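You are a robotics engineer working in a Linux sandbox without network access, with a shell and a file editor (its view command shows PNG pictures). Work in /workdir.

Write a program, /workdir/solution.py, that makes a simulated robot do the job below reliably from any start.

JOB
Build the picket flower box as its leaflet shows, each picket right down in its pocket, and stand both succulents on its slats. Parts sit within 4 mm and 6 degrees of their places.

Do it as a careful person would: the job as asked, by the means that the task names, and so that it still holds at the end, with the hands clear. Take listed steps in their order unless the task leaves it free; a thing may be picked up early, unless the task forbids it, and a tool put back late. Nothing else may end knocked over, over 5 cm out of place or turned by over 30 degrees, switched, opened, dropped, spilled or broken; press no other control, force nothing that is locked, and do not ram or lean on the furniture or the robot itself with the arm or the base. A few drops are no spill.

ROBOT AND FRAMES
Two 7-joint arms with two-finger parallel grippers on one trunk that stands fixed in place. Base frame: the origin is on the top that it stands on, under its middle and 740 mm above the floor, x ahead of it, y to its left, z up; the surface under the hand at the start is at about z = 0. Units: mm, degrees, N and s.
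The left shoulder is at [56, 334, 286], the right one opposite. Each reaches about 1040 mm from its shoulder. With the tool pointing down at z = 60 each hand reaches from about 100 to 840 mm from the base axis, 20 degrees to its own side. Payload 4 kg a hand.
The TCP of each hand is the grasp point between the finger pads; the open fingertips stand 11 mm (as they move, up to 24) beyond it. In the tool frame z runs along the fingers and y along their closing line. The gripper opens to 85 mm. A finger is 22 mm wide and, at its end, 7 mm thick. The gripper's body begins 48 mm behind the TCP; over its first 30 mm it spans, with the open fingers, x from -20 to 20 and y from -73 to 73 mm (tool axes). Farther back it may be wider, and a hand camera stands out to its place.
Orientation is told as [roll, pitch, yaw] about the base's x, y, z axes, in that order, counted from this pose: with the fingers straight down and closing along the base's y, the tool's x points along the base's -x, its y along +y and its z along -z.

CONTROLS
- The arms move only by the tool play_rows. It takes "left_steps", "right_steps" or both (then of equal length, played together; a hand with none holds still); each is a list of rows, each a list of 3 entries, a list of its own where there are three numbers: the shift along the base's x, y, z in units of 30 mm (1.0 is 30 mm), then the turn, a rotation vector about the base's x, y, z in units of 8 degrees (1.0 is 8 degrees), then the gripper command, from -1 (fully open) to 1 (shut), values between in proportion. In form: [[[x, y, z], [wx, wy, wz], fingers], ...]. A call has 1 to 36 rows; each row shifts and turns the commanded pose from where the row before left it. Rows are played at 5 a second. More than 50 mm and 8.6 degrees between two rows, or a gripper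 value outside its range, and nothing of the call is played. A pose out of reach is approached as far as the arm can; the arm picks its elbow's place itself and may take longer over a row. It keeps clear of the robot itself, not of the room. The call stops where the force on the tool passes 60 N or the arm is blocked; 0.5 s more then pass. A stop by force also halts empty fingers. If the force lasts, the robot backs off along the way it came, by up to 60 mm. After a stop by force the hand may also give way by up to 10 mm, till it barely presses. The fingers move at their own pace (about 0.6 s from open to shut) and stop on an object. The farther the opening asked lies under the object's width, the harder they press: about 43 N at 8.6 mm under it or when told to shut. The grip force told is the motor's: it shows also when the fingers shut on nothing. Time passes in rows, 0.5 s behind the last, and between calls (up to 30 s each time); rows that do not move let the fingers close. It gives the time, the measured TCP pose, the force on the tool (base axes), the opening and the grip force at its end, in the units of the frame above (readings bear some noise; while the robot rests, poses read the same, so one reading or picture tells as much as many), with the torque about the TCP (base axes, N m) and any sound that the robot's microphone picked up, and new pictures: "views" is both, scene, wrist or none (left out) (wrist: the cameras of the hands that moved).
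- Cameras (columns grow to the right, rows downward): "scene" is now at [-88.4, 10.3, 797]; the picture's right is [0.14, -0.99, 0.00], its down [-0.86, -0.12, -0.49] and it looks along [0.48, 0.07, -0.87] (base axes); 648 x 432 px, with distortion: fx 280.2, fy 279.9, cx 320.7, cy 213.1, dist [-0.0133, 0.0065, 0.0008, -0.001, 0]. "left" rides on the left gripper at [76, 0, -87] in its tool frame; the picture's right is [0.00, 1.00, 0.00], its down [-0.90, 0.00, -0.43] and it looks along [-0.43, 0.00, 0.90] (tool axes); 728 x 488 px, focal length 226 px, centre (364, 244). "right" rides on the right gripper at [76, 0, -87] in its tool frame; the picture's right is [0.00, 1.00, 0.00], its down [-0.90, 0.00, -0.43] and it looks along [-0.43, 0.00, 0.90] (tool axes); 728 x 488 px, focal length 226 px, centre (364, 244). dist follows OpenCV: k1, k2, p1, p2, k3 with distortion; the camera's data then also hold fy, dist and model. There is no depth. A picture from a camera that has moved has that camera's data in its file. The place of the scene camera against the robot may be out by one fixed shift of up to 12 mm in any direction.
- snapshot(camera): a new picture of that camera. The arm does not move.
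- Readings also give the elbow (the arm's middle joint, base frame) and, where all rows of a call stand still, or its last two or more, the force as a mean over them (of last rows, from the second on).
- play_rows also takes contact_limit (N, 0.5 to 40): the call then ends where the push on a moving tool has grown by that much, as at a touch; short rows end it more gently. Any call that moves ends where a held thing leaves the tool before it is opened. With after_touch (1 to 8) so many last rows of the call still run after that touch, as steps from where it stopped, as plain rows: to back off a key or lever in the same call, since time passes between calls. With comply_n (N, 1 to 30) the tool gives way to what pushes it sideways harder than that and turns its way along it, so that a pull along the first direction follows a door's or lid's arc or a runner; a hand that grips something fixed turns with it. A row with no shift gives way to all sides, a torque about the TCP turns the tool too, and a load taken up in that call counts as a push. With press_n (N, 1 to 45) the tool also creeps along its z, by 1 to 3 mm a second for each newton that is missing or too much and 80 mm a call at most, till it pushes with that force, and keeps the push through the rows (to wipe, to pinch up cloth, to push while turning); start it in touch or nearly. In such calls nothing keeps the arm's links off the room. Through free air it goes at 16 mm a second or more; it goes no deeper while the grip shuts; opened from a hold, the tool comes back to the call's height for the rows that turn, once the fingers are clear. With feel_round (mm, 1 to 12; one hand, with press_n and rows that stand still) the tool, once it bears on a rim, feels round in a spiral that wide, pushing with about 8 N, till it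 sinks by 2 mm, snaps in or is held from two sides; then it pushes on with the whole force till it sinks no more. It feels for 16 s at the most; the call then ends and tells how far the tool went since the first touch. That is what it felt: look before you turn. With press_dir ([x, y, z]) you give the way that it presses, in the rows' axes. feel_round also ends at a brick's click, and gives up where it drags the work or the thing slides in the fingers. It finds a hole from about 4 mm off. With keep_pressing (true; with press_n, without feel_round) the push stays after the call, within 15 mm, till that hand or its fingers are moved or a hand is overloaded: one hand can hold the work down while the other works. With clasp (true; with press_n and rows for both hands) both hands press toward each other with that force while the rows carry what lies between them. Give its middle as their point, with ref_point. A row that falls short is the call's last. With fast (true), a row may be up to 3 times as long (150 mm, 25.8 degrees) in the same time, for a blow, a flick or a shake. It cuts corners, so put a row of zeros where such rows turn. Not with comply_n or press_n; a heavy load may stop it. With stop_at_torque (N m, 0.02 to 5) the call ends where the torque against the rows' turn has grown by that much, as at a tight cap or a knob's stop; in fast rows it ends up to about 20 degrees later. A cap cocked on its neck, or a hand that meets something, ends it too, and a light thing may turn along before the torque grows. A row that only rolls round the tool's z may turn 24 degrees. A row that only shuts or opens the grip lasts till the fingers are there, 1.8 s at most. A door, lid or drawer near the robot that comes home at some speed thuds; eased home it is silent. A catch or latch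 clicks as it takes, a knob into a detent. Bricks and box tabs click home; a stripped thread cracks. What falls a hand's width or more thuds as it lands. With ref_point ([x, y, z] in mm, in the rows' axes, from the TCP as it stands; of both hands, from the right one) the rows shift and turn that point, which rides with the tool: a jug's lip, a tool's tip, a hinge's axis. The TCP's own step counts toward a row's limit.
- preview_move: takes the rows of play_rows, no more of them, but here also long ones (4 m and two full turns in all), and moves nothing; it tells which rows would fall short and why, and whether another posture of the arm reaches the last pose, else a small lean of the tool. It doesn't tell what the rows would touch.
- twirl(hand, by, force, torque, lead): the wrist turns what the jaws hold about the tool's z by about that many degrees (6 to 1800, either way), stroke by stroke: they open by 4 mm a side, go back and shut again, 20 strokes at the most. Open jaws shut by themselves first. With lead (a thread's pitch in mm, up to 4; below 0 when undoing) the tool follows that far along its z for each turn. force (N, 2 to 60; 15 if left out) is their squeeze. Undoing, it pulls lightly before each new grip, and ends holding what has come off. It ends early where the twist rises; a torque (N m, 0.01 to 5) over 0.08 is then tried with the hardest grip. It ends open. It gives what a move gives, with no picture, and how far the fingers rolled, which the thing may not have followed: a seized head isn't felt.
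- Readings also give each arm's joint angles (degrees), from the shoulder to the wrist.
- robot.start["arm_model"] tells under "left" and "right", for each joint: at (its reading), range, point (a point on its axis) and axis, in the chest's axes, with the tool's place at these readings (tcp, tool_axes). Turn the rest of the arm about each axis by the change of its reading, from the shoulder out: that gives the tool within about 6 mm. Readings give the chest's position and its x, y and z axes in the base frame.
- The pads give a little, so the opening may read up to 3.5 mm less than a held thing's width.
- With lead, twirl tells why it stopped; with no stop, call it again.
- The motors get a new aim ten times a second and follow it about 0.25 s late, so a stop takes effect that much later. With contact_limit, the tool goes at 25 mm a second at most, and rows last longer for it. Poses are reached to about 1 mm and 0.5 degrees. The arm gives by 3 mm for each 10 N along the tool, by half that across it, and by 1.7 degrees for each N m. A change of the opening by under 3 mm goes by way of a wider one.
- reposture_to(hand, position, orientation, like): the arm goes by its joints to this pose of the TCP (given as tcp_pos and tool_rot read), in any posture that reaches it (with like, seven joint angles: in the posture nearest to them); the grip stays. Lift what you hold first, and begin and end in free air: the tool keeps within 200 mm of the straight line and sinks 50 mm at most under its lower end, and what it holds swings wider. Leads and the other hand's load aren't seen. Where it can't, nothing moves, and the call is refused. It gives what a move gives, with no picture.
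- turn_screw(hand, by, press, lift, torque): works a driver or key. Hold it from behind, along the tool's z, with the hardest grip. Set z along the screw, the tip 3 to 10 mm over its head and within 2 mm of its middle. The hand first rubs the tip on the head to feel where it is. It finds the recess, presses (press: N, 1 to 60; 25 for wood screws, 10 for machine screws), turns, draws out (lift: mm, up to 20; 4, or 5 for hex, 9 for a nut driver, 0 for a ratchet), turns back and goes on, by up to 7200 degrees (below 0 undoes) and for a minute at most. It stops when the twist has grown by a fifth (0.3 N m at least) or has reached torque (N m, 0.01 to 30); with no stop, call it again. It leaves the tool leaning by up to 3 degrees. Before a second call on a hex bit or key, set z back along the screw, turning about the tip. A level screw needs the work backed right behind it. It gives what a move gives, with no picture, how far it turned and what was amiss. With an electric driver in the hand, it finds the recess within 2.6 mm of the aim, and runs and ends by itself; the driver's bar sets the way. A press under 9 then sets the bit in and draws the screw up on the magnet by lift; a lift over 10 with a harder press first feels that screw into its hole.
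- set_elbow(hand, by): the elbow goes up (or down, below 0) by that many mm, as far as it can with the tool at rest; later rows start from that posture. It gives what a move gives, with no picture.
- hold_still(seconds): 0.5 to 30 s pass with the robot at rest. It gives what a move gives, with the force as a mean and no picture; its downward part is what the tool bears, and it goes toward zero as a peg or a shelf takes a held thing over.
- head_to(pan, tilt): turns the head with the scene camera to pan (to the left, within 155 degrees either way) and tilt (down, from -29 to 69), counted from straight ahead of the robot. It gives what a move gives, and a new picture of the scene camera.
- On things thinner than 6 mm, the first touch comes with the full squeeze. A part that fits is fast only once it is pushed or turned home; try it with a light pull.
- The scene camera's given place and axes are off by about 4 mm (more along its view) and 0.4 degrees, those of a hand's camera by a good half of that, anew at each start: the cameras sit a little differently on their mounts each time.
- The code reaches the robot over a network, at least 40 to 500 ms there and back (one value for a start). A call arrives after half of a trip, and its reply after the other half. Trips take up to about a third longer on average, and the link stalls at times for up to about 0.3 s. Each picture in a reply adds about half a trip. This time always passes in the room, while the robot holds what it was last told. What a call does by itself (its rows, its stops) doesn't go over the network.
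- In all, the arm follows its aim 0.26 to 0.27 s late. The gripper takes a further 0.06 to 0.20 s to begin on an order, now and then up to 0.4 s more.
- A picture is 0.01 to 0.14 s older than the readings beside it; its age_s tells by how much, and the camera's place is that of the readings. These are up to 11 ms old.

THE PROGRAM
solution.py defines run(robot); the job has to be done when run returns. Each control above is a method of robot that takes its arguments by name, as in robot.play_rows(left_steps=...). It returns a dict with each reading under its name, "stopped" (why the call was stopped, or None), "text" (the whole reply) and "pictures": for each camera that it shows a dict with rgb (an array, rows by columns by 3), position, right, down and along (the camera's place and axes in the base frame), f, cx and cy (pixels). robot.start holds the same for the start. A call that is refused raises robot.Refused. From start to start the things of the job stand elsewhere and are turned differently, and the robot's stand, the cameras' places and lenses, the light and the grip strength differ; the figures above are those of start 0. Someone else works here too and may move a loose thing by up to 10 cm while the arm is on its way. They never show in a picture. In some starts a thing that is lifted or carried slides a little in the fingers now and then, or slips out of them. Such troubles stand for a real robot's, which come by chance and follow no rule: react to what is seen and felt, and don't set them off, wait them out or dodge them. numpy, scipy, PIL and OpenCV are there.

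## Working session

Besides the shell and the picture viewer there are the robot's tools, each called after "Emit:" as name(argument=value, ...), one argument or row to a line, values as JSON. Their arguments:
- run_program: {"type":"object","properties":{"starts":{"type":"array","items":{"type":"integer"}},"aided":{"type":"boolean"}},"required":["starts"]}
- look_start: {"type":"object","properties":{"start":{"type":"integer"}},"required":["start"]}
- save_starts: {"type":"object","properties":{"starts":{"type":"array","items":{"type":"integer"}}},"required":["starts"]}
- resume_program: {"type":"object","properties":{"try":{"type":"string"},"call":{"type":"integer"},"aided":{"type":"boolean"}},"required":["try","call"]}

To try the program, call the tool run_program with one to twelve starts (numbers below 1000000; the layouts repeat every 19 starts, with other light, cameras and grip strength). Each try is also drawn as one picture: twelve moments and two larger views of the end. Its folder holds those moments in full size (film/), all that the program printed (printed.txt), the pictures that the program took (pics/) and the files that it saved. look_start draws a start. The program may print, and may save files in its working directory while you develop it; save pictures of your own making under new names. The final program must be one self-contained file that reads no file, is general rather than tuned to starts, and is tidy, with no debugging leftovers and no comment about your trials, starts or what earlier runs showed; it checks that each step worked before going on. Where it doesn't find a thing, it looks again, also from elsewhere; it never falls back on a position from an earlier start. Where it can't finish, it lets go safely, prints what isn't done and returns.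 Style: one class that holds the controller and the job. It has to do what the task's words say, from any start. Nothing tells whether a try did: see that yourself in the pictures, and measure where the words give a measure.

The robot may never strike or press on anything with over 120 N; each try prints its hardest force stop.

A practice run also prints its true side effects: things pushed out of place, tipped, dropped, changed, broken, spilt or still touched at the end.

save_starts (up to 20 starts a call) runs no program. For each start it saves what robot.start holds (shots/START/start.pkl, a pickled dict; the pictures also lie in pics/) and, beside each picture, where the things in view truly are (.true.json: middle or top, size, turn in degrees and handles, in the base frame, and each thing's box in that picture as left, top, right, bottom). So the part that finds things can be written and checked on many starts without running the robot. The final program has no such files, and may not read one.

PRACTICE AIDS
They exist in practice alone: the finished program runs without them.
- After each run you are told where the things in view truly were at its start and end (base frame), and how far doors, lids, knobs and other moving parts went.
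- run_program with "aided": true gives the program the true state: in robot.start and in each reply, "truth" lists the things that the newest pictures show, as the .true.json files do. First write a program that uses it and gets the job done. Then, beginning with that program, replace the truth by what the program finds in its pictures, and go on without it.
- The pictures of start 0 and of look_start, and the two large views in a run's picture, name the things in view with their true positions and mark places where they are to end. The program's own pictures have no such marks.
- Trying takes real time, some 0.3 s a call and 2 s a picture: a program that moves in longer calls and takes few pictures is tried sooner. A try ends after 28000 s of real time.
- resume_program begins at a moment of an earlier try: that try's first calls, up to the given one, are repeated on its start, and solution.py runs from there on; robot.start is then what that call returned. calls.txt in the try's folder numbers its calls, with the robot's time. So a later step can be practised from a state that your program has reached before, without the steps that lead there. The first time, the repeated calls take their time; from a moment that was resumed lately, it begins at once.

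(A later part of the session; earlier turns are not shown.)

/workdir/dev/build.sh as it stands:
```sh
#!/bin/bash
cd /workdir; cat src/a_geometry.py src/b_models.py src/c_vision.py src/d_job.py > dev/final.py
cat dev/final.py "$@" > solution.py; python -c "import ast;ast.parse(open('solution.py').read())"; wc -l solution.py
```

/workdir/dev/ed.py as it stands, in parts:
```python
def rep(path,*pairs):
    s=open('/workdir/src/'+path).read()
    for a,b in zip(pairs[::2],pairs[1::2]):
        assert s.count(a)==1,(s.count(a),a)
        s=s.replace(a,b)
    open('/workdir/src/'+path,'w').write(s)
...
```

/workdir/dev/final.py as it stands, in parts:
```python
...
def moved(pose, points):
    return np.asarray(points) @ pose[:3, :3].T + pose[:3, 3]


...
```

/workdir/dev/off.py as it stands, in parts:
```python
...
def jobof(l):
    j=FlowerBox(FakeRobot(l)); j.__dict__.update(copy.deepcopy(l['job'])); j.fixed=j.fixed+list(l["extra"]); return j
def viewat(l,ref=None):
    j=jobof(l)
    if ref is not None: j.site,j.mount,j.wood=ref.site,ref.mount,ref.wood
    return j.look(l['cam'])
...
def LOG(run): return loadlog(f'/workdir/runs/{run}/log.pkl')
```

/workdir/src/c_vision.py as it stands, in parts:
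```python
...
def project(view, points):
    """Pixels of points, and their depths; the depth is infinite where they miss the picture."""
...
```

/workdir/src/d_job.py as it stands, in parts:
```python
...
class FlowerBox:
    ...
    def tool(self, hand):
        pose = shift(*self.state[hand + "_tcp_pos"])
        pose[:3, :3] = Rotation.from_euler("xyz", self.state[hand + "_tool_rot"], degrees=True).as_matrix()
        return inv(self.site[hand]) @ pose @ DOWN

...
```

```bash
cd /workdir; cat src/c_vision.py
```

```text
# ---------------------------------------------------------------- pictures

EDGE_CONTRAST = 0.012
# Log ratios of red and of blue to green, against the frame's wood; their tolerance; the least brightness.
COLOURS = {"green": (-0.48, -0.10, 0.15, -1.5), "pine": (-0.02, 0.0, 0.065, -0.7),
           "slat": (-0.06, 0.055, 0.06, -0.6), "white": (-0.15, 0.18, 0.075, -0.15),
           "clay": (0.31, 0.0, 0.15, -1.5)}


def make_view(picture, screens=()):
    """A picture with its camera; screens are solids of the robot that stand in its way."""
    pose = shift(*picture["position"])
    pose[:3, :3] = Rotation.from_matrix(
        np.array([picture["right"], picture["down"], picture["along"]], float).T).as_matrix()
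    return {"given": pose, "pose": pose, "screens": list(screens),
            "focal": np.array([picture["f"], picture.get("fy", picture["f"])], float),
            "centre": np.array([picture["cx"], picture["cy"]], float),
            "radial": np.array(picture.get("dist", (0, 0))[:2], float),
            "image": np.sqrt(np.asarray(picture["rgb"], np.float32) / 255)}


def project(view, points):
    """Pixels of points, and their depths; the depth is infinite where they miss the picture."""
    local = moved(inv(view["pose"]), points)
    depth = local[..., 2]
    flat = local[..., :2] / np.maximum(depth, 1.0)[..., None]
    squared = np.minimum((flat ** 2).sum(-1, keepdims=True), 4.0)
    pixels = flat * (1 + squared * (view["radial"][0] + squared * view["radial"][1])) * view["focal"] \
        + view["centre"]
    height, width = view["image"].shape[:2]
    inside = (depth > 20) & ((pixels > 4) & (pixels < (width - 5, height - 5))).all(-1)
    return pixels, np.where(inside, depth, np.inf)


def showing(edges, eyes):
    """Which edge points form a visible crease or the outline, for eyes in the thing's frame."""
    a, b = (eyes @ edges[:, k:k + 3].T + edges[:, k + 3] for k in (6, 10))
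    steep = 0.06 * np.linalg.norm(eyes, axis=-1, keepdims=True)
    sharp = (edges[:, 6:9] * edges[:, 10:13]).sum(1) < 0.8
    return ((a > 0) != (b > 0)) | ((a > steep) & (b > steep) & sharp)


def on_outline(edges, eyes):
    """Which edge points lie on the outline, for eyes in the thing's frame."""
    return (eyes @ edges[:, 6:9].T + edges[:, 9] > 0) != (eyes @ edges[:, 10:13].T + edges[:, 13] > 0)


def visible_edges(view, thing, pose, others):
    """Indices of the thing's edge points that the camera can see."""
    eye = moved(inv(pose), view["pose"][:3, 3])
    index = np.flatnonzero(showing(thing["edges"], eye))
    index = index[first_hit(eye, thing["edges"][index, :3] - eye, thing["bodies"], -0.4) > 1]
    points, eye = moved(pose, thing["edges"][index, :3]), view["pose"][:3, 3]
    return index[np.isfinite(project(view, points)[1]) & (first_hit(eye, points - eye, others, -0.3) > 1)
                 & (first_hit(eye, points - eye, view["screens"], 1.0) > 1)]


def match_edges(view, points, tangents, reach):
    """Pixel offsets, along the normals, from model edges to the picture's nearest clear edges."""
    pixels = project(view, points)[0]
    ahead = project(view, points + tangents)[0] - pixels
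    ahead /= np.linalg.norm(ahead, axis=1, keepdims=True) + 1e-9
    normals = ahead[:, ::-1] * (-1, 1)
    steps = np.arange(-reach - 1.5, reach + 1.51, 0.25)
    profile = 0
    for sideways in (-1.2, 0.0, 1.2):
        grid = (pixels[:, None] + steps[:, None] * normals[:, None] + sideways * ahead[:, None]).astype(np.float32)
        profile = profile + cv2.remap(view["image"], grid, None, cv2.INTER_CUBIC, borderMode=cv2.BORDER_REPLICATE)
    slope = np.linalg.norm(gaussian_filter1d(profile, 2.4, axis=1, order=1), axis=2) * 4 / 3
    peak = (slope >= np.roll(slope, 1, 1)) & (slope > np.roll(slope, -1, 1)) & (np.abs(steps) <= reach)
    merit = np.where(peak & (slope > EDGE_CONTRAST), slope * np.exp(-0.5 * (steps / (0.6 * reach)) ** 2), 0)
    best, rows = merit.argmax(1).clip(1, len(steps) - 2), np.arange(len(points))
    a, b, c = (slope[rows, best + k] for k in (-1, 0, 1))
    offsets = steps[best] + 0.125 * (a - c) / np.minimum(a - 2 * b + c, -1e-9)
    return np.where(merit.max(1) > 0, offsets, np.nan), normals


def fit(thing, pose, views, others, spread, axes=np.eye(4), reaches=(5, 3, 2, 1.5, 1.5), camera_spread=None):
    """Moves the thing's model onto the pictures' edges.

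    spread holds the likely errors of the pose: three shifts and three turns, in the given axes.
    With camera_spread the mount of the camera that took all the views is corrected as well.
    Returns the pose, the share of visible edge points that match, and how many full views they make.
    """
    scale = np.r_[spread, np.zeros(6) if camera_spread is None else camera_spread]
    total, support, seen = np.zeros(12), 0.0, 0.0
    for reach in reaches:
        slopes, errors, count = [], [], 0
        for view in views:
            edges = thing["edges"][visible_edges(view, thing, pose, others)]
            count += len(edges)
            if len(edges) < 3:
                continue
            points = moved(pose, edges[:, :3])
            offsets, normals = match_edges(view, points, edges[:, 3:6] @ pose[:3, :3].T, reach)
            good = np.isfinite(offsets)
            points, normals = points[good], normals[good] * view["focal"]
            local = moved(inv(view["pose"]), points)
            pull = np.c_[normals, -(normals * local[:, :2]).sum(1) / local[:, 2]] / local[:, 2:]
            world = pull @ view["pose"][:3, :3].T
            slopes.append(np.c_[world @ axes[:3, :3], np.radians(np.cross(points - pose[:3, 3], world)) @ axes[:3, :3],
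                                -pull, np.radians(np.cross(pull, local))] * scale)
            errors.append(offsets[good])
        if not errors:
            return pose, 0.0, 0.0
        slopes, errors, step = np.vstack(slopes), np.concatenate(errors), np.zeros(12)
        for _ in range(5):
            weights = 1 / (1 + ((errors - slopes @ step) / (0.3 * reach)) ** 2)
            weighted = slopes.T * weights * 0.5
            step = np.linalg.solve(weighted @ slopes + np.eye(12), weighted @ errors - total)
        total += step
        change = step * scale
        pose = placed(nudge(np.r_[0, 0, 0, axes[:3, :3] @ change[3:6]]) @ pose, pose[:3, 3] + axes[:3, :3] @ change[:3])
        for view in views:
            view["pose"] = view["pose"] @ nudge(change[6:])
        support = (np.abs(errors - slopes @ step) < 1.0).sum() / count
        seen = count / max(showing(thing["edges"], moved(inv(pose), v["pose"][:3, 3])).sum() for v in views)
    return pose, float(support), float(seen)


def skin_colours(view, thing, pose, others):
    """Log colours of the thing's faces where the camera can see them."""
    eye = view["pose"][:3, 3]
    local = moved(inv(pose), eye)
    skin = thing["skin"][thing["skin"][:, 3:6] @ local + thing["skin"][:, 6] > 0.15 * np.linalg.norm(local)]
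    points = moved(pose, skin[:, :3])
    pixels, depth = project(view, points)
    u, v = np.round(pixels[np.isfinite(depth) & (first_hit(eye, points - eye, [*others, *view["screens"]], 1.0) > 1)]
                    ).astype(int).T
    return log_colours(view)[v, u]


def log_colours(view):
    if "logs" not in view:
        logs = 2 * np.log(cv2.GaussianBlur(view["image"], (0, 0), 0.8) + 0.01)
        view["logs"] = np.dstack([logs[..., 0] - logs[..., 1], logs[..., 2] - logs[..., 1], logs[..., 1]])
    return view["logs"]


def likeness(view, logs, colour):
    """How well log colours agree with a named colour, from 0 to 1. What is overexposed passes for white."""
    red, blue, tolerance, floor = COLOURS[colour]
    blank = (logs[..., 2] > -0.03) & (logs[..., 1] > -0.08) & (colour == "white")
    logs = logs - view["wood"]
    off = ((logs[..., 0] - red) ** 2 + (logs[..., 1] - blue) ** 2) / tolerance ** 2
    return np.maximum(blank, np.clip(1.5 - 0.6 * off, 0, 1) * np.clip(1 + 5 * (logs[..., 2] - floor), 0, 1))


def match(kind, pose, spread, views, others):
    """Fits a part to views. Gives its pose, the share of its edges that match, and how well its colour does."""
    thing = MODELS[kind]
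    pose, support, seen = fit(thing, pose, views, others, spread, reaches=(4, 3, 2, 1.5))
    tints = np.concatenate([likeness(view, skin_colours(view, thing, pose, others), thing["colour"]) for view in views])
    return pose, support * (seen > 0.2), tints.mean() if len(tints) > 10 else 1.0


def rim_contrast(view, pose):
    """How much more like clay the picture is on the rim of a pot at a pose than just outside it."""
    eye, angles, means = view["pose"][:3, 3], np.arange(48) * np.pi / 24, []
    for radius in (POT_RADIUS - 1.6, POT_RADIUS + 2.4):
        points = moved(pose, np.c_[radius * np.cos(angles), radius * np.sin(angles), np.full(48, POT_HEIGHT)])
        pixels, depth = project(view, points)
        seen = np.isfinite(depth) & (first_hit(eye, points - eye, view["screens"], 1.0) > 1) \
            & (first_hit(eye, points - eye, solids_of("pot", pose)[:2], -0.5) > 1)
        u, v = np.round(pixels[seen]).astype(int).T
        means.append(likeness(view, log_colours(view)[v, u], "clay").mean() if seen.sum() > 3 else 0.0)
    return means[0] - means[1]


def edge_runs(view):
    """For eight directions, how clearly an edge runs that way near each pixel."""
    if "runs" not in view:
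        smooth = cv2.GaussianBlur(view["image"], (0, 0), 0.7)
        du, dv = (cv2.Sobel(smooth, cv2.CV_32F, k, 1 - k, scale=1 / 8) for k in (1, 0))
        slopes = [np.linalg.norm(dv * float(np.cos(angle)) - du * float(np.sin(angle)), axis=2)
                  for angle in np.arange(8) * np.pi / 8]
        runs = [np.clip((slopes[k] - 1.5 * slopes[k - 4]) / (2 * EDGE_CONTRAST) - 0.15, 0, 1) for k in range(8)]
        view["runs"] = np.array([(cv2.GaussianBlur(run, (0, 0), 1.3) * 1.3).clip(0, 1) for run in runs], np.float16)
    return view["runs"]


def depth_map(view, bodies):
    """For every fourth pixel, the depth of the nearest solid and its number."""
    height, width = view["image"].shape[:2]
    flat = (np.dstack(np.meshgrid(np.arange(1.5, width + 2, 4), np.arange(1.5, height + 2, 4)))
            - view["centre"]) / view["focal"]
    rays = np.dstack([flat, np.ones(flat.shape[:2])]).reshape(-1, 3) @ view["pose"][:3, :3].T
    layers = np.array([first_hit(view["pose"][:3, 3], rays, solids).reshape(flat.shape[:2])
                       for solids in (view["screens"], *([body] for body in bodies))])
    return layers.min(0), layers.argmin(0)


def sample(view, depths, points):
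    """Pixels of points, their whole columns and rows, and which of them no known solid hides."""
    pixels, depth = project(view, points)
    u, v = np.moveaxis(np.where(np.isfinite(depth)[..., None], pixels + 0.5, 0).astype(int), -1, 0)
    return pixels, u, v, np.isfinite(depth) & (depth < depths[v // 4, u // 4] + 8)


def direction(step):
    """Which of the eight directions of edge_runs a step in the picture takes."""
    return np.round(np.arctan2(step[..., 1], step[..., 0]) * 8 / np.pi).astype(int) % 8


def known_runs(view, depths, bodies):
    """For eight directions, the pixels near which an edge of the solids runs that way."""
    marks = np.zeros(edge_runs(view).shape, np.uint8)
    if bodies:
        points, tangents = (np.vstack([body[key] for body in bodies]) for key in ("points", "tangents"))
        pixels, u, v, seen = sample(view, depths, points + np.arange(-4, 5, 2)[:, None, None] * tangents)
        way = np.broadcast_to(direction(pixels[3] - pixels[1]), u.shape)
        marks[way[seen], v[seen], u[seen]] = 1
    return np.array([cv2.dilate(mark, np.ones((3, 3))) for mark in marks]) > 0


def evidence(thing, views, others):
    """For each view: the view, the depths of known solids, its edges, and its likeness to the thing's colour.

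    Edges and colours that the known solids account for count for little.
    """
    maps = []
    for view in views:
        (depths, owners), runs, tint = depth_map(view, others), edge_runs(view), None
        if thing["colour"]:
            known, tint = known_runs(view, depths, others), likeness(view, log_colours(view), thing["colour"])
            coarse = cv2.resize(tint, owners.shape[::-1], interpolation=cv2.INTER_AREA)
            usual = np.bincount(owners.ravel(), coarse.ravel()) / np.bincount(owners.ravel()).clip(1)
            usual = cv2.resize(usual[owners], tint.shape[::-1])
            bare = cv2.GaussianBlur(np.where(known, runs, 0).max(0).astype(np.float32), (0, 0), 2.0)
            tint = (tint * (1 - 0.45 * usual) * (1 - bare)).astype(np.float32)
            runs = np.minimum(runs, 0.4, out=runs.copy(), where=known)
        maps.append((view, depths, runs, tint))
    return maps


def rate(thing, poses, view, depths, runs, tint, detail):
    """For many poses of a thing, how far the picture's edges and colours speak for each."""
    eyes = np.einsum("nji,nj->ni", poses[:, :3, :3], view["pose"][:3, 3] - poses[:, :3, 3])

    def seen_at(points):
        return sample(view, depths, points @ poses[:, :3, :3].transpose(0, 2, 1) + poses[:, None, :3, 3])

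    edges = thing["edges"][:detail * (3 if thing["colour"] == "clay" else 1)]
    facing = showing(edges, eyes)
    pixels, u, v, seen = seen_at(edges[:, :3])
    way = direction(seen_at(edges[:, :3] + edges[:, 3:6])[0] - pixels)
    merit = ((runs[way, v, u].astype(float) - 0.3) * (facing & seen)).sum(1) / facing.sum(1).clip(1)
    if tint is not None:
        outward = edges[:, :3] - thing["middle"]
        outward -= edges[:, 3:6] * (outward * edges[:, 3:6]).sum(1, keepdims=True)
        outline = on_outline(edges, eyes)
        _, u, v, seen = seen_at(edges[:, :3] + 7 * outward / np.linalg.norm(outward, axis=1, keepdims=True))
        merit -= ((tint[v, u] - 0.5).clip(0) * (outline & seen)).sum(1) / outline.sum(1).clip(1)
        skin = thing["skin"][:detail]
        facing = eyes @ skin[:, 3:6].T + skin[:, 6] > 0.15 * np.linalg.norm(eyes, axis=1, keepdims=True)
        _, u, v, seen = seen_at(skin[:, :3])
        merit += ((tint[v, u] - 0.55) * (facing & seen)).sum(1) / facing.sum(1).clip(1)
    return merit


def merit_of(thing, poses, maps, detail):
    return np.concatenate([np.mean([rate(thing, batch, *layers, detail) for layers in maps], axis=0)
                           for batch in np.array_split(poses, len(poses) * detail // 15000 + 1)])


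def tinted(points, maps, blur):
    """Which points have the wanted colour near them in most of the views that show them."""
    votes = np.zeros(len(points))
    for view, depths, _, tint in maps:
        _, u, v, seen = sample(view, depths, points)
        near = cv2.dilate(cv2.blur(tint, (3, 3)), np.ones((blur, blur)))[v, u] > 0.4
        votes += np.where(near, 1.0, -0.9) * seen
    return votes > 0


def search(thing, seeds, maps, spread):
    """The best distinct poses near the seeds, by random steps that shrink; spread is in base axes."""
    chance = np.random.default_rng(1)

    def leaders(poses, detail, keep):
        poses = poses[np.argsort(-merit_of(thing, poses, maps, detail))[:20000]]
        cells = np.c_[(poses[:, :3, :3] @ thing["middle"] + poses[:, :3, 3]) // (3 * spread[0]),
                      np.round(1.5 * poses[:, :3, 2]),
                      np.round(2 * np.abs(poses[:, :3, 0]) * (thing["colour"] != "clay"))]
        return poses[np.sort(np.unique(cells, axis=0, return_index=True)[1])[:keep]]

    poses = leaders(seeds, 30, 150)
    for size, detail, keep in ((1.0, 60, 80), (0.6, 90, 40), (0.4, 150, 20), (0.25, 250, 12), (0.15, 250, 8)):
        tries = np.repeat(poses, 30, axis=0)
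        steps = chance.normal(size=(len(tries), 6)) * spread * size
        steps[::30] = 0
        middles = tries[:, :3, :3] @ thing["middle"] + tries[:, :3, 3]
        tries[:, :3, :3] = Rotation.from_rotvec(steps[:, 3:], degrees=True).as_matrix() @ tries[:, :3, :3]
        tries[:, :3, 3] = middles + steps[:, :3] - tries[:, :3, :3] @ thing["middle"]
        poses = leaders(tries, detail, keep)
    return poses


def with_leans(thing, seeds, maps):
    """Poses of a picket upright in slots, and added to them any lean that the pictures clearly speak for."""
    angles = (0, -2, 2, -3.6, 3.6)
    poses = seeds[:, None] @ np.array([shift(z=13) @ nudge((0, 0, 0, a, b, 0)) @ shift(z=-13)
                                       for a in angles for b in angles])
    merits = merit_of(thing, poses.reshape(-1, 4, 4), maps, 200).reshape(len(seeds), -1)
    clear = merits.max(1) > np.maximum(merits[:, 0] + 0.08, 0.1)
    return np.concatenate([seeds, poses[clear, merits[clear].argmax(1)]])


def locate(thing, seeds, views, spread):
    """The best poses of a large thing, by its edges alone."""
    plain = {**thing, "colour": None}
    return search(plain, seeds, evidence(plain, views, []), spread)


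def grid_poses(attitudes, xs, ys, yaws):
    """Every attitude, turned by every yaw, at every point of a grid."""
    turns = np.array([spin("z", yaw) @ attitude for attitude in attitudes for yaw in yaws])
    places = np.array([(x, y, 0.0) for x in xs for y in ys])
    poses = np.tile(turns, (len(places), 1, 1))
    poses[:, :3, 3] += np.repeat(places, len(turns), axis=0)
    return poses


def every_way(kind, poses):
    """A part's poses, each turned about its middle to every heading."""
    turns = np.array([spin("z", yaw) for yaw in range(0, 180 if kind == "slat" else 360, 12)])
    middles = middle_of(kind, poses)
    poses = turns.astype(np.float32)[:, None] @ poses.astype(np.float32)
    poses[..., :3, 3] += middles - middle_of(kind, poses)
    return poses.reshape(-1, 4, 4)


def picket_ends(kind, pose, view, tool, stiffness):
    """Pose of a picket held by its faces, from the rows in which its foot, shoulder and point show.

    The camera sees such a picket edge-on, along the picture's middle column. The foot stands against
    a plain ground; at the point, which lies in the gripper's soft shadow, only sharp steps count.
    stiffness is the cost of each millimetre by which it is taken to have slid along the fingers.
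    """
    length, half = PICKET_LENGTH[kind], PICKET_WIDTH / 2 * np.sign((inv(tool) @ pose)[0, 0])
    marks = moved(inv(tool) @ pose, [(half, 0, 0), (half, 0, length - PICKET_POINT), (0, 0, length),
                                     (-half, 0, length - PICKET_POINT)])
    shifts = np.array([(x, 0, z) for x in np.arange(-7, 7.1, 0.5) for z in np.arange(-8, 28, 0.5)])
    swings = np.arange(-12, 12.01, 0.12)
    turns = np.array([shift(z=6) @ spin("y", swing) @ shift(z=-6) for swing in swings])
    points = marks @ turns[:, :3, :3].transpose(0, 2, 1) + turns[:, None, :3, 3] + shifts[:, None, None]
    foot, shoulder, point, beyond = np.moveaxis(project(view, moved(tool, points))[0][..., 1], -1, 0)
    column = project(view, moved(tool, marks))[0][:, 0].mean()
    rows = np.arange(0, len(view["image"]), 0.25, dtype=np.float32)
    grid = np.dstack(np.meshgrid(column + np.arange(-2.5, 3), rows)).astype(np.float32)
    profile = cv2.remap(view["image"], grid, None, cv2.INTER_CUBIC, borderMode=cv2.BORDER_REPLICATE).mean(1)
    fine, medium, coarse = (4 * gaussian_filter1d(profile, blur, axis=0, order=1) for blur in (3.2, 8, 14))
    contrast = np.sqrt(np.clip((fine * medium).sum(1), 0, None))
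    step = np.clip(np.linalg.norm(fine, axis=1) - 1.2 * np.linalg.norm(coarse, axis=1), 0, None)
    strength = step / (step + 0.02) * np.where(medium.sum(1) > 0, 1, 0.6)
    crossed = np.cumsum(np.clip(step / 0.012 - 1, 0, 1) * (step >= np.roll(step, 1)) * (step > np.roll(step, -1)))
    slide_cost = np.abs(shifts) @ (0.08, 0, stiffness) + 0.15 * np.clip(-1.5 - shifts[:, 2], 0, None)
    merit = (3 * np.interp(foot, rows, contrast / (contrast + 0.04))
             + np.interp(np.maximum(point, beyond), rows, strength)
             + 0.3 * np.interp(shoulder, rows, step / (step + 0.015))
             - 0.5 * np.clip(np.interp(point - 2, rows, crossed) - np.interp(shoulder + 3, rows, crossed), 0, 1)
             - slide_cost[:, None] - 0.06 * np.abs(swings) - 0.015 * swings ** 2)
    i, j = np.unravel_index(merit.argmax(), merit.shape)
    return tool @ shift(*shifts[i]) @ turns[j] @ inv(tool) @ pose
```

```bash
cd /workdir; cat src/b_models.py; cat dev/ebench3.py; cat dev/t7.py; cat dev/tail.py
```

```text
# ---------------------------------------------------------------- the kit

BOARD_TOP, RACK_TOP, POCKET_FLOOR, POCKET_RIM, NOTCH_SEAT, NOTCH_RIM = 12.0, 38.0, 22.0, 64.0, 66.0, 74.0
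PICKET_LENGTH = {"green": 170.0, "pine": 142.0, "white": 116.0}
PICKET_WIDTH, PICKET_THICKNESS, PICKET_POINT = 50.0, 12.0, 24.0
SLAT_LENGTH, SLAT_WIDTH, SLAT_THICKNESS = 175.0, 28.0, 14.0
POT_RADIUS, POT_HEIGHT = 28.5, 56.0
RACK_Y, RACK_SLOTS = 205.0, (-71.0, -13.0, 45.0, 103.0, 161.0)
BOARD_X, BOARD_Y = (-115.0, 205.0), (-380.0, 380.0)
TABLE_X, TABLE_Y = (-385.0, 455.0), (-675.0, 675.0)
BOTH = (-1, 1)
# Likely errors of a pose (x, y, z, then the turns about them), by the way in which the part rests.
LEVEL, ROUND = (4, 4, 0, 0, 0, 4), (4, 4, 0, 0, 0, 0)
SLOTTED, TUMBLED = (1.5, 1.5, 0, 1.5, 1.5, 0.7), (4, 4, 4, 4, 4, 4)


def model(bodies, colour, foliage=(), rims_from=None):
    """What the cameras can match of a thing: points on its edges and on its faces, in mixed order.

    With rims_from, only the level edges from that height up, where the top drops away, are kept.
    """
    solids = [*bodies, *foliage]
    whole, edges, skin = stacked(solids), [], []
    for body in bodies:
        points, tangents, faces = body["points"], body["tangents"], body["faces"]
        free = distances(points, whole) > -0.2
        if rims_from is not None:
            across = np.cross(tangents, UP)
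            drop = np.max([distances(points + side * across - UP, whole) for side in BOTH], axis=0)
            free &= (points[:, 2] >= rims_from) & (np.abs(tangents[:, 2]) < 0.1) & (drop > 0.5) \
                & (distances(points + UP, whole) > -0.1)
        edges.append(np.c_[points, tangents, body["planes"][faces].reshape(-1, 8)][free])
        for face, plane in enumerate(body["planes"]):
            rim = points[(faces == face).any(1)]
            inner = rim + 0.5 * (rim.mean(0) - rim)
            inner = inner[distances(inner + 2 * plane[:3], whole) > 1.0]
            skin.append(np.c_[inner, np.tile(plane, (len(inner), 1))])
    mix = np.random.default_rng(0).permutation
    return {"bodies": solids, "stack": whole, "colour": colour, "middle": (whole["low"] + whole["high"]) / 2,
            "edges": mix(np.vstack(edges)), "skin": mix(np.vstack(skin))}


def picket(kind):
    """The origin is the middle of the foot; x runs along the width and z up to the point."""
    length, half = PICKET_LENGTH[kind], PICKET_WIDTH / 2
    shape = [(-half, 0), (half, 0), (-half, length - PICKET_POINT), (half, length - PICKET_POINT), (0, length)]
    return model([solid([(x, y * PICKET_THICKNESS / 2, z) for x, z in shape for y in BOTH], 1.6, 26)], kind)


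def slat(bevel=0.0):
    """The origin is the middle of the underside; x runs along the length. The bevels, if any, are left out."""
    return model([block((-SLAT_LENGTH / 2, SLAT_LENGTH / 2), (-SLAT_WIDTH / 2, SLAT_WIDTH / 2),
                        (bevel, SLAT_THICKNESS - bevel), 1.4, 32)], "slat")


def pot():
    """Body, collar, soil and plant. The origin is the middle of the base; z runs up to the plant."""
    profiles = ([(19.9, 0), (26.5, 42)], [(28.1, 42), (POT_RADIUS, POT_HEIGHT)],
                [(24.9, POT_HEIGHT - 2), (24.9, POT_HEIGHT)])
    return model([turned(profile, 32, 4.0) for profile in profiles], "clay",
                 [turned([(24, POT_HEIGHT - 1), (24, 63), (10, 72)], 8)])


def frame():
    """The origin lies on the table under the frame's middle; y runs along its long sides."""
    def span(sign, a, b):
        return sign * a, sign * b

    def part(xs, ys, top, bottom=POCKET_FLOOR):
        return block(xs, ys, (bottom, top), 3.0)

    bodies = [part((-75.6, 75.6), (-105, 105), POCKET_FLOOR, BOARD_TOP)]
    for a in BOTH:
        bodies += [part(span(a, 75.6, 84.5), (-114, 114), POCKET_RIM, BOARD_TOP),
                   part((-75.6, 75.6), span(a, 105, 114), POCKET_RIM, BOARD_TOP),
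                   part(span(a, 52, 62), (-91.5, 91.5), NOTCH_RIM),
                   part((-52, 52), span(a, 79.5, 88.5), NOTCH_SEAT),
                   part((-52, 52), span(a, 88.5, 91.5), NOTCH_RIM),
                   part((-7.9, 7.9), span(a, 79.5, 88.5), NOTCH_RIM, NOTCH_SEAT),
                   part((-3.5, 3.5), span(a, 91.5, 105), POCKET_RIM)]
        for b in BOTH:
            bodies += [part(span(a, 62, 75.6), span(b, 25.8, 32.8), POCKET_RIM),
                       part(span(a, 62, 75.6), span(b, 84.4, 105), POCKET_RIM),
                       part(span(a, 55.1, 62), span(b, 91.5, 105), POCKET_RIM),
                       part(span(a, 38, 52), span(b, 79.5, 88.5), NOTCH_RIM, NOTCH_SEAT)]
    return model(bodies, "pine", rims_from=POCKET_RIM)


def rack():
    """The origin lies on the table, level with the frame's middle; x runs along the rack."""
    ends = [-96.5, *(x + side * 6.8 for x in RACK_SLOTS for side in BOTH), 187.0]
    bodies = [block((ends[0], ends[-1]), (a * 25.8, a * 36), (BOARD_TOP, RACK_TOP), 3.0) for a in BOTH]
    bodies += [block(xs, (-25.8, 25.8), (BOARD_TOP, RACK_TOP), 3.0) for xs in zip(ends[::2], ends[1::2])]
    return model(bodies, "pine", rims_from=RACK_TOP)


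def leaflet():
    """The folded card; the origin lies on the table under its ridge, which runs along y."""
    return model([solid([(side * x, y, z) for x, z in ((96.5, 0), (1, 265)) for side in BOTH for y in (-210, 210)],
                        10.0)], None)


MODELS = {**{kind: picket(kind) for kind in PICKET_LENGTH}, "slat": slat(), "slat core": slat(1.3), "pot": pot(),
          "frame": frame(), "rack": rack(), "leaflet": leaflet(),
          "board": model([block(BOARD_X, BOARD_Y, (0, BOARD_TOP), 10.0)], None, rims_from=BOARD_TOP)}


def resting(kind):
    """The attitudes in which a part can rest on a level surface, its middle over the origin."""
    if kind == "pot":
        turns = [np.eye(4), spin("y", 79)]
    elif kind == "slat":
        turns = [np.eye(4), spin("x", 90)]
    else:
        turns = [np.eye(4), spin("x", 90), spin("y", 90)]
    thing = MODELS[kind]
    return [shift(*-moved(turn, thing["middle"])[:2], -moved(turn, thing["stack"]["points"])[:, 2].min()) @ turn
            for turn in turns]


def solids_of(kind, pose):
    return posed(MODELS[kind]["bodies"], pose)


def overlaps(kind, pose, stack):
    """Whether a part at a pose would stand several millimetres deep in the stacked solids."""
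    skin = MODELS[kind]["skin"][:300]
    return distances(moved(pose, skin[:, :3] - 3 * skin[:, 3:6]), stack).min() < -1.5


def is_propped(kind, pose, bodies):
    """Whether a part at a pose touches something higher than its lowest point, and sinks into nothing."""
    stack = MODELS[kind]["stack"]
    lowest = moved(pose, stack["points"])[:, 2].min()
    return gap_between(stack, pose, bodies) > -4 \
        and gap_between(stack, pose, [body for body in bodies if body["high"][2] > lowest + 4]) < 4


def middle_of(kind, pose):
    return pose[..., :3, :3] @ MODELS[kind]["middle"] + pose[..., :3, 3]


def righted(part):
    """The pose by which a part is gripped: closing fingers set upright a picket that leans in its slot."""
    pose = part["pose"]
    if part["spread"] == SLOTTED and part["kind"] in PICKET_LENGTH and lean(pose) > 1.5:
        return placed(spin("z", heading(pose[:3, 0])), pose[:3, 3])
    return pose


def seat(kind, pose, depth=0.0, aside=(0, 0)):
    """A place for a part: its pose, how deep it sinks in there, and the step from there to bare board."""
    return {"kind": kind, "pose": pose, "depth": depth, "aside": np.array([*aside, 0.0])}


def missing(kind):
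    """A part that has yet to be found."""
    return {"kind": kind, "pose": np.eye(4), "lost": True, "seat": None}


def leaflet_seats():
    """The places of the parts, in the order of the leaflet's steps."""
    deep, across = POCKET_RIM - POCKET_FLOOR, spin("z", 90)
    return ([seat("slat", shift(23 * a, 0, NOTCH_SEAT) @ across, NOTCH_RIM - NOTCH_SEAT) for a in (1, -1)]
            + [seat("green", shift(68.8 * a, 0, POCKET_FLOOR) @ across, deep, (32 * a, 0)) for a in (1, -1)]
            + [seat("pine", shift(68.8 * a, 58.6 * b, POCKET_FLOOR) @ across, deep, (32 * a, 0))
               for b in (-1, 1) for a in (1, -1)]
            + [seat("white", shift(29.3 * a, 98.3 * b, POCKET_FLOOR), deep, (0, 40 * b)) for b in (1, -1) for a in BOTH]
            + [seat("pot", shift(0, 40 * b, NOTCH_SEAT + SLAT_THICKNESS)) for b in (1, -1)])


def rack_seats(kind):
    return [seat(kind, shift(x, RACK_Y * side, BOARD_TOP) @ spin("z", 90), RACK_TOP - BOARD_TOP, (0, 80 * side))
            for side in BOTH for x in RACK_SLOTS]


def on_board(points, margin=0.0):
    return (points[..., 0] > BOARD_X[0] - margin) & (points[..., 0] < BOARD_X[1] + margin) \
        & (np.abs(points[..., 1]) < BOARD_Y[1] + margin)


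RACKS = [body for side in BOTH for body in solids_of("rack", shift(y=RACK_Y * side))]
CLEATS = [block((a * 55, a * 95), (b * 85, b * 124.5), (BOARD_TOP, 24), 10.0) for a in BOTH for b in BOTH]
SURROUNDINGS = [block(TABLE_X, TABLE_Y, (-40, 0), 400.0),
                block((-900, 900), (TABLE_Y[1], TABLE_Y[1] + 300), (-40, 1200), 400.0),
                block((TABLE_X[1], TABLE_X[1] + 300), (-1200, 900), (-40, 200), 400.0)]
BENCH = MODELS["board"]["bodies"] + RACKS + CLEATS


# ---------------------------------------------------------------- ways to hold the parts

def grips(kind):
    """Ways to hold a part: a cost, the tool's pose in the part's frame, the width held, and whether it is exact.

    Only an exact grip guides the part well enough to put it into notches.
    """
    over = spin("x", 180)

    def grip(cost, point, turn, width, back=0.0, exact=True):
        return {"cost": cost, "pose": shift(*point) @ turn @ shift(z=-back), "width": width, "exact": exact}

    def corner(width, tilt):
        """How far the pads reach beyond the TCP in a direction that leans from the tool's axis."""
        return fingertip(width) * abs(np.cos(np.radians(tilt))) + 11 * abs(np.sin(np.radians(tilt)))

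    if kind == "pot":
        return ([grip(0, (0, 0, POT_HEIGHT - 4), over @ spin("y", tilt), 2 * POT_RADIUS - 0.5)
                 for tilt in range(-135, 136, 15)]
                + [grip(80, (0, 0, 12), over @ spin("y", side * tilt), 44.5, 9.0)
                   for side in BOTH for tilt in range(45, 121, 15)])
    if kind == "slat":
        return [grip(0.5 * abs(x) + 15 * rise, (x - 18 * np.sin(np.radians(tilt)), 0, corner(SLAT_WIDTH, tilt) + rise),
                     over @ spin("y", tilt), SLAT_WIDTH, exact=abs(x) <= 20 and rise < 3)
                for x in range(-60, 61, 10) for tilt in range(-36, 37, 12) for rise in (2.5, 6)]
    length, edgewise = PICKET_LENGTH[kind], spin("z", 90) @ over
    sideways = [side * tilt for side in BOTH for tilt in range(45, 136, 15)]
    return ([grip(0, (0, 0, length - 22), over @ spin("y", tilt), PICKET_THICKNESS) for tilt in range(-36, 37, 12)]
            + [grip(40, (0, 0, z), over @ spin("y", tilt), PICKET_THICKNESS, 12.0)
               for z in (length - 35, length / 2, 25) for tilt in sideways]
            + [grip(90 - 10 * depth + 0.2 * abs(length - 45 - z), (0, 0, z), edgewise @ spin("y", tilt), PICKET_WIDTH,
                    (corner(PICKET_WIDTH, 90 - abs(tilt)) - depth) / abs(np.sin(np.radians(tilt))))
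               for z in (length - 45, length / 2, 25) for tilt in sideways for depth in (4, 1.5)])


KINDS = ("green", "pine", "white", "slat", "pot")
GRIPS = {kind: grips(kind) for kind in KINDS}
SYMMETRIES = {kind: [spin("z", yaw) for yaw in range(0, 360, 15 if kind == "pot" else 180)] for kind in KINDS}
__name__='x'
exec(open('/workdir/dev/ebench2.py').read())
n=0
for e in E:
    pose=e['tool']@e['before']; seen=picket_ends(e['kind'],pose,full(e),e['tool'],0.12 if e['felt'] else 0.02)
    pose=seen if np.linalg.norm((seen-pose)[:3,3])>3 else straight(pose,seen)(0.5)
    a=inv(e['tool'])@pose; d=a[:3,3]-e['after'][:3]
    if abs(d[0])>0.4 or abs(d[2])>1: n+=1; print(e['run'],e['n'],e['kind'],'now',six(a),'was',e['after'],e['ok'],e['sinks'][-1:])
print(n)
exec(open('/workdir/dev/off.py').read())
L=LOG('023_start115')
ims=[]
for i in (34,31):
    l=L[i]; j=jobof(l); v=viewat(l); hand=l['cam']; tool=j.tool(hand); pose=tool@j.in_hand
    seen=picket_ends('pine',pose,v,tool,0.02)
    print(six(j.in_hand),six(inv(tool)@seen))
    raw=cv2.resize((v['image']**1.3*255).astype(np.uint8),None,fx=3,fy=3,interpolation=cv2.INTER_CUBIC)
    a=draw(v,[('pine',pose)],3); b=draw(v,[('pine',seen)],3,col=(255,0,0))
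    ims+= [x[350:1250,364*3-130:364*3+130] for x in (raw,a,b)]
cv2.imwrite('/workdir/dev/v115.png',np.hstack(ims)[...,::-1])


# ================================================================ DEV ONLY
import re as _re, pickle, time, traceback, copy
np.set_printoptions(suppress=True, precision=1, linewidth=220)
LOG, TRACE, SHORT = [], [], []
def _six(p): return np.r_[p[:3,3],Rotation.from_matrix(p[:3,:3]).as_rotvec(degrees=True)].round(1)
def _fmt(x):
    if isinstance(x,np.ndarray): return str(_six(x)) if x.shape==(4,4) else str(x) if x.size<10 else 'arr'
    if isinstance(x,dict):
        if 'image' in x: return 'view%d'%x.get('n',-1)
        if 'grip' in x: return 'move(%s %s cost %.0f grip %s open %.0f/%.0f to %s)'%(x['hand'],_fmt(x['part']),x['cost'],_fmt(inv(x['grip'])),x['opening'],x['release'],_fmt(x['target']))
        if 'lost' in x: return '<%s %s %s%s%s>'%(x['kind'],_fmt(x['pose']),{LEVEL:'L',ROUND:'R',SLOTTED:'S',TUMBLED:'T'}.get(x.get('spread')),' LOST'*bool(x['lost']),' seated'*bool(x['seat']))
        if 'depth' in x: return 'seat(%s %s)'%(x['kind'],x['pose'][:3,3])
        return '{..}'
    if isinstance(x,(list,tuple)): return '['+', '.join(map(_fmt,x))+']' if len(x)<7 else '[%d]'%len(x)
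    if isinstance(x,float): return '%.2f'%x
    return str(x)
class Proxy:
    def __init__(s,r): s.r=r; s.Refused=r.Refused; s.start=r.start; s.n=0; s.truth=None
    def __getattr__(s,name):
        f=getattr(s.r,name)
        def g(**k):
            s.n+=1
            st=f(**k)
            if 'text' in st and name!='snapshot':
                extra=[l for l in st['text'].split('\n') if not l.startswith(('left_','right_','clock','chest','head','left joints','right joints','scene','truth'))]
                extra=[l[:150] for l in extra if l.strip()]
                if extra: TRACE.append('        !! %d %s %s'%(s.n,name,extra))
                if st['stopped'] and 'contact_limit' not in k: SHORT.append('%d STOP %s'%(s.n,str(st['stopped'])[:90]))
            if name=='snapshot': s.truth=st.get('truth'); s.pic=st['pictures'][k['camera']]
            return st
        return g
DEPTH=[0]
def _trace(name,after=None):
    f=getattr(FlowerBox,name)
    def g(s,*a,**k):
        TRACE.append('  '*DEPTH[0]+'%d %s(%s)'%(s.robot.n,name,', '.join(map(_fmt,a))));at=len(TRACE)-1;DEPTH[0]+=1;t=time.process_time()
        try: r=f(s,*a,**k)
        except Exception as e:
            TRACE[at]+=' RAISED %s'%e
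            if not getattr(e,'told',0): e.told=1; SHORT.append('%d %s RAISED %s'%(s.robot.n,name,str(e)[:140]))
            raise
        finally: DEPTH[0]-=1
        t=time.process_time()-t
        TRACE[at]+=' -> %s %s%s'%(_fmt(r),after(s,a,r) if after else '',' cpu%.0f'%t if t>3 else '')
        if name in('hunt','drag','detour','settle') or (name in('pick','put','is_seated') and not r): SHORT.append(_re.sub(r'\s+',' ',TRACE[at])[:130])
        return r
    setattr(FlowerBox,name,g)
_look=FlowerBox.look
def look(s,cam):
    v=_look(s,cam);v['n']=len(LOG);p=dict(s.robot.pic);p['rgb']=cv2.imencode('.png',p['rgb'])[1]
    LOG.append(dict(cam=cam,call=s.robot.n,pic=p,truth=s.robot.truth,st={k:x for k,x in s.state.items() if k not in('pictures','truth')},
        job=copy.deepcopy({k:x for k,x in s.__dict__.items() if k not in('robot','state','fixed','troubles')}),extra=s.fixed[-2:]))
    return v
FlowerBox.look=look
_q=lambda s,a,r:'q'+str(np.round(s.state[a[0]+'_joint angles']).astype(int))
for _n,_a in dict(find_bench=None,calibrate=lambda s,a,r:_fmt([s.site[a[0]],s.mount[a[0]]]),survey=None,spot=None,plain_ground=None,lay_in=lambda s,a,r:_fmt(s.in_hand),hunt=lambda s,a,r:_fmt(a[0]),
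    confirm=lambda s,a,r:_fmt(a[0]),inspect=None,is_seated=None,pick=lambda s,a,r:'gap %.1f'%s.gap(a[0]['hand']),put=None,release=None,drag=lambda s,a,r:_fmt(a[0]),settle=None,rub=None,detour=None,recover=None,fill=None,
    travel=_q,reposture=_q,track_load=lambda s,a,r:_fmt(s.in_hand),track_frame=lambda s,a,r:_fmt(s.site['left']),
    sink=lambda s,a,r:'off %s F %s T %s'%((s.tool(a[0])@s.in_hand-a[1])[:2,3],s.state[a[0]+'_contact_force'],s.state[a[0]+'_torque'])).items(): _trace(_n,_a)
_match=match
def match(kind,pose,spread,views,others):
    r=_match(kind,pose,spread,views,others)
    if r[1]>0.55: TRACE.append('  '*DEPTH[0]+'judge(%s %s) %s %.2f %.2f'%(kind,[v.get('n') for v in views],_fmt(r[0]),r[1],r[2]))
    return r
def run(robot):
    job=FlowerBox(Proxy(robot))
    try:
        SCRIPT(job)
    except Exception:
        SHORT.append(traceback.format_exc()[-900:])
    finally:
        with contextlib.suppress(Exception): job.look('scene')
        pickle.dump(LOG,open('log.pkl','wb')); open('trace.txt','w').write('\n'.join(TRACE))
        print('\n'.join(SHORT[:14])); print('calls',job.robot.n,'clock',job.state['clock'],'probes',sum('track_load' in t for t in TRACE))
def SCRIPT(job): job.run()
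```

```bash
cd /workdir; python3 dev/t7.py; cat dev/ebench2.py
```

```text
[  -0.6   -0.   119.3 -180.    -0.    -0.2] [  -6.8   -0.   118.6 -179.9   -0.    -4.8]
[ -0.9  -0.  119.7   0.  179.7   0. ] [ -3.7   0.  131.1   0.  178.3   0. ]
exec(open('/workdir/dev/off.py').read())
E=pickle.load(open('/workdir/dev/ends.pkl','rb'))
def full(e):
    v=dict(e['view']); im=np.zeros((488,728,3),np.float32); im[:,330:400]=v['image']/255; v['image']=im; return v
def swing(a,b): return turn_between(a,b)[1]
if __name__=='__main__':
  for e in E:
    a=nudge(e['after']); d=(a-e['before'])[:3,3]; s=swing(e['before'],a)
    if abs(d[0])>2.5 or abs(d[2])>3 or not e['ok']:
        print(e['run'][:3],e['run'][9:],e['n'],e['kind'],'felt' if e['felt'] else '','dx %.1f dz %.1f sw %.1f'%(d[0],d[2],s),'OK' if e['ok'] else 'fail',e['sinks'][-1:])
```

View /workdir/dev/v115.png

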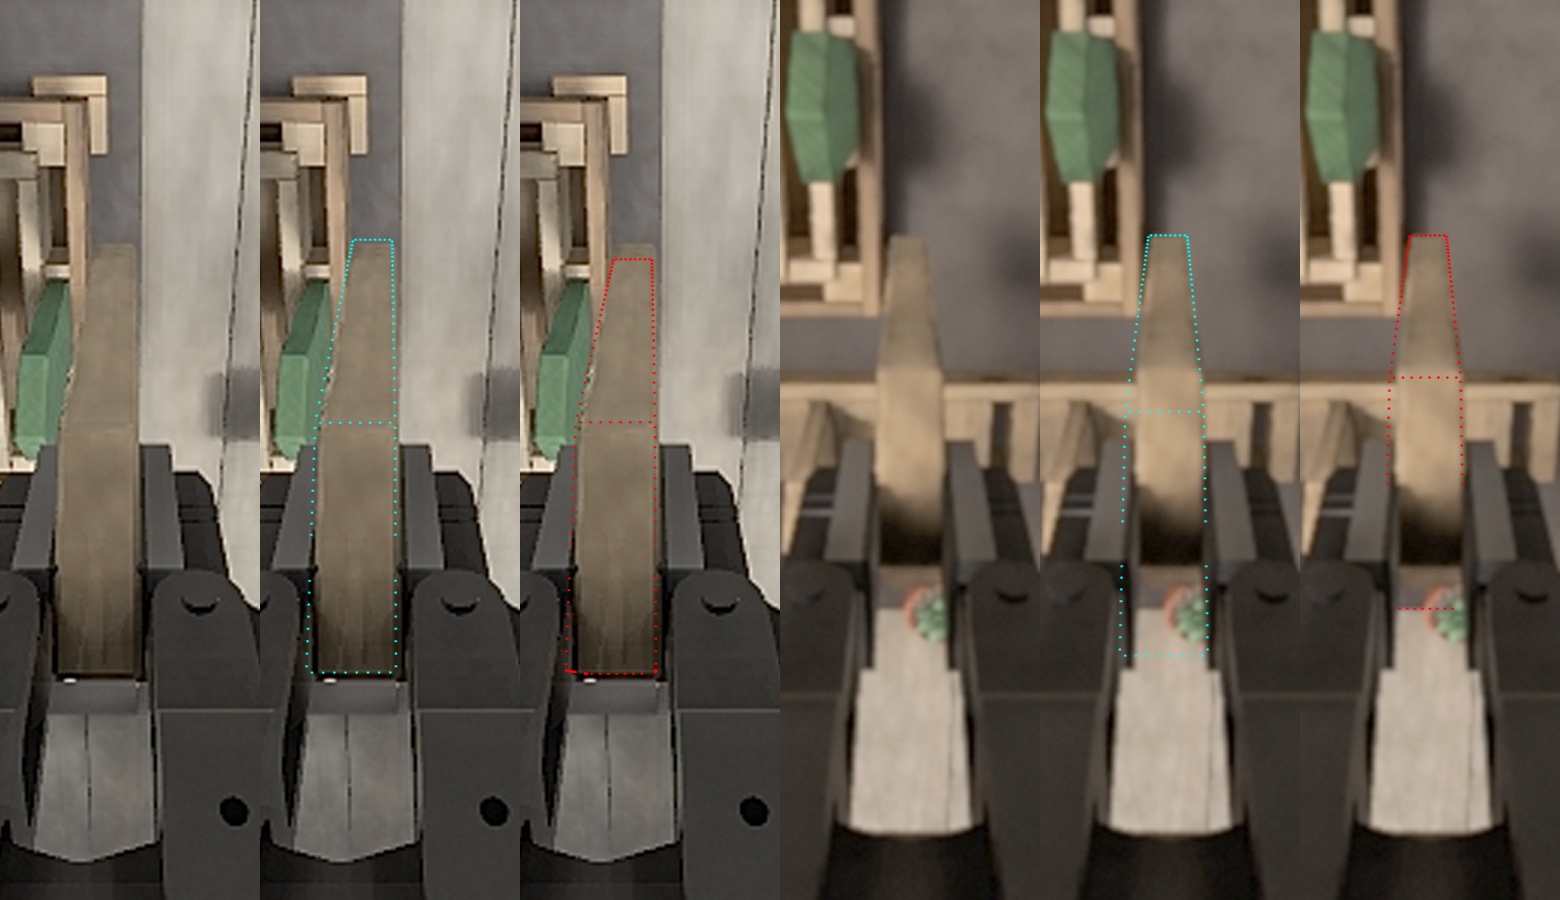

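```bash
cd /workdir; cat > dev/t8.py <<'E'
exec(open('/workdir/dev/off.py').read())
L=LOG('023_start115')
l=L[34]; j=jobof(l); v=viewat(l); hand=l['cam']; tool=j.tool(hand); pose=tool@j.in_hand
marks=moved(j.in_hand,[(25,0,0),(-25,0,0),(25,0,118),(0,0,142)])
px=project(v,moved(tool,marks))[0]; print(px)
c=px[:,0].mean()
rows=np.arange(0,488,0.25,dtype=np.float32)
grid=np.dstack(np.meshgrid(c+np.arange(-2.5,3),rows)).astype(np.float32)
profile=cv2.remap(v['image'],grid,None,cv2.INTER_CUBIC,borderMode=cv2.BORDER_REPLICATE).mean(1)
fine,medium,coarse=(4*gaussian_filter1d(profile,b,axis=0,order=1) for b in (3.2,8,14))
contrast=np.sqrt(np.clip((fine*medium).sum(1),0,None))
np.set_printoptions(precision=3,suppress=True)
for r in range(188,212): print(r,profile[4*r],fine[4*r],round(float(contrast[4*r]),4))
E
python3 dev/t8.py
```

```text
[[357.71 196.12]
 [358.27 245.  ]
 [351.89 257.11]
 [350.56 340.36]]
188 [0.5   0.482 0.471] [0.003 0.003 0.003] 0.0046
189 [0.504 0.486 0.475] [0.005 0.004 0.005] 0.0058
190 [0.51  0.491 0.481] [0.005 0.005 0.004] 0.005
191 [0.515 0.496 0.484] [0.    0.001 0.   ] 0.0014
192 [0.51  0.494 0.481] [-0.004 -0.002 -0.003] 0.0017
193 [0.506 0.49  0.478] [-0.003 -0.003 -0.002] 0.0026
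194 [0.504 0.488 0.476] [-0.    -0.002 -0.002] 0.0025
195 [0.506 0.487 0.474] [ 0.001 -0.001 -0.006] 0.0045
196 [0.507 0.486 0.467] [ 0.005  0.002 -0.008] 0.0083
197 [0.508 0.483 0.45 ] [0.021 0.016 0.003] 0.0174
198 [0.557 0.525 0.48 ] [0.018 0.012 0.   ] 0.017
199 [0.547 0.509 0.452] [ 0.006  0.001 -0.005] 0.0086
200 [0.561 0.52  0.462] [0.008 0.005 0.002] 0.0122
201 [0.567 0.524 0.462] [0.011 0.008 0.005] 0.0157
202 [0.578 0.531 0.465] [0.019 0.018 0.015] 0.0237
203 [0.609 0.564 0.496] [0.02  0.019 0.017] 0.0234
204 [0.621 0.575 0.506] [0.008 0.008 0.006] 0.0127
205 [0.625 0.577 0.505] [-0.    -0.001 -0.003] 0.0
206 [0.619 0.571 0.498] [-0.003 -0.003 -0.004] 0.0
207 [0.617 0.57  0.497] [-0.    -0.    -0.001] 0.0
208 [0.62  0.571 0.497] [0.002 0.002 0.001] 0.0038
209 [0.623 0.574 0.5  ] [0.004 0.004 0.004] 0.0065
210 [0.627 0.579 0.504] [0.007 0.007 0.007] 0.0093
211 [0.636 0.588 0.514] [0.008 0.008 0.008] 0.0095
```

```bash
cd /workdir; cp src/c_vision.py dev/c_vision_before_chroma.py; python3 - <<'E'
import sys; sys.path.insert(0,'dev')
from ed import *
rep('src/c_vision.py',"""    contrast = np.sqrt(np.clip((fine * medium).sum(1), 0, None))
""","""    vivid = np.eye(3) + HUE_GAIN * (np.eye(3) - 1 / 3)
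    contrast = np.sqrt(np.clip((fine @ vivid * (medium @ vivid)).sum(1), 0, None))
""")
rep('src/c_vision.py',"EDGE_CONTRAST = 0.012\n","EDGE_CONTRAST = 0.012\nHUE_GAIN = 3.0  # the added weight of a change of hue against one of brightness\n")
E
cat dev/off.py | head -30; for g in 0 2 3 5; do echo gain $g; sed -i "s/^HUE_GAIN = [0-9.]*/HUE_GAIN = $g.0/" src/c_vision.py; dev/build.sh dev/tail.py >/dev/null; python3 dev/ebench3.py | cut -c1-200; done
```

```text
# offline: rebuild a job from a log entry
import sys,os,time,json,pickle,copy
sys.path[:0]=['/workdir/dev']
from util import load,loadlog,sheet
for f in ('a_geometry','b_models','c_vision','d_job'): exec(compile(open(f'/workdir/src/{f}.py').read(),f,'exec'))
np.set_printoptions(suppress=True,precision=2,linewidth=200)
def six(p): return np.r_[p[:3,3],Rotation.from_matrix(p[:3,:3]).as_rotvec(degrees=True)].round(1)
class FakeRobot:
    class Refused(Exception): pass
    def __init__(s,l): s.l=l; s.start=l['st']
    def snapshot(s,camera): return {'pictures':{camera:s.l['pic']}}
def jobof(l):
    j=FlowerBox(FakeRobot(l)); j.__dict__.update(copy.deepcopy(l['job'])); j.fixed=j.fixed+list(l["extra"]); return j
def viewat(l,ref=None):
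    j=jobof(l)
    if ref is not None: j.site,j.mount,j.wood=ref.site,ref.mount,ref.wood
    return j.look(l['cam'])
def draw(v,items,s=2,others=(),col=(0,255,255)):
    im=cv2.resize((v['image']**1.3*255).astype(np.uint8),None,fx=s,fy=s,interpolation=cv2.INTER_CUBIC)
    for kind,pose in items:
        t=MODELS[kind]
        for u in project(v,moved(pose,t['edges'][visible_edges(v,t,pose,others),:3]))[0]:
            cv2.circle(im,(int(((u[0]+.5)*s-.5)*16),int(((u[1]+.5)*s-.5)*16)),10,col,-1,cv2.LINE_AA,4)
    return im
KIND={'tall green picket':'green','bare pine picket':'pine','short white picket':'white','pot slat':'slat','potted succulent':'pot'}
def trueparts(l):
    site=l['job']['site']['left']
    return [(KIND[t['name']],np.array(t['centre'])-site[:3,3],t['yaw'],t['size']) for t in l['truth'] or [] if t['name'] in KIND]
def LOG(run): return loadlog(f'/workdir/runs/{run}/log.pkl')
gain 0
023_start115 31 pine now [ -3.7   0.  131.1   0.  178.3   0. ] was [ -6.8   0.2 144.    0.  176.7   0. ] True [(-14.0, -3.95)]
023_start115 34 pine now [  -6.8   -0.   118.6 -179.9   -0.    -4.8] was [  26.     0.5  117.9 -179.     0.    18.6] False [(55.0, 147.64)]
2
gain 2
023_start115 31 pine now [ -3.7   0.  131.1   0.  178.3   0. ] was [ -6.8   0.2 144.    0.  176.7   0. ] True [(-14.0, -3.95)]
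023_start115 34 pine now [  -6.8   -0.   118.6 -179.9   -0.    -4.8] was [  26.     0.5  117.9 -179.     0.    18.6] False [(55.0, 147.64)]
2
gain 3
023_start115 31 pine now [ -3.7   0.  131.1   0.  178.3   0. ] was [ -6.8   0.2 144.    0.  176.7   0. ] True [(-14.0, -3.95)]
023_start115 34 pine now [  -6.8   -0.   118.6 -179.9   -0.    -4.8] was [  26.     0.5  117.9 -179.     0.    18.6] False [(55.0, 147.64)]
2
gain 5
023_start115 31 pine now [ -3.7   0.  131.1   0.  178.3   0. ] was [ -6.8   0.2 144.    0.  176.7   0. ] True [(-14.0, -3.95)]
023_start115 34 pine now [  -6.8   -0.   118.6 -179.9   -0.    -4.8] was [  26.     0.5  117.9 -179.     0.    18.6] False [(55.0, 147.64)]
2Traceback (most recent call last):
  File "<stdin>", line 3, in <module>
  File "/workdir/dev/ed.py", line 2, in rep
    s=open('/workdir/src/'+path).read()
      ~~~~^^^^^^^^^^^^^^^^^^^^^^
FileNotFoundError: [Errno 2] No such file or directory: '/workdir/src/src/c_vision.py'
```

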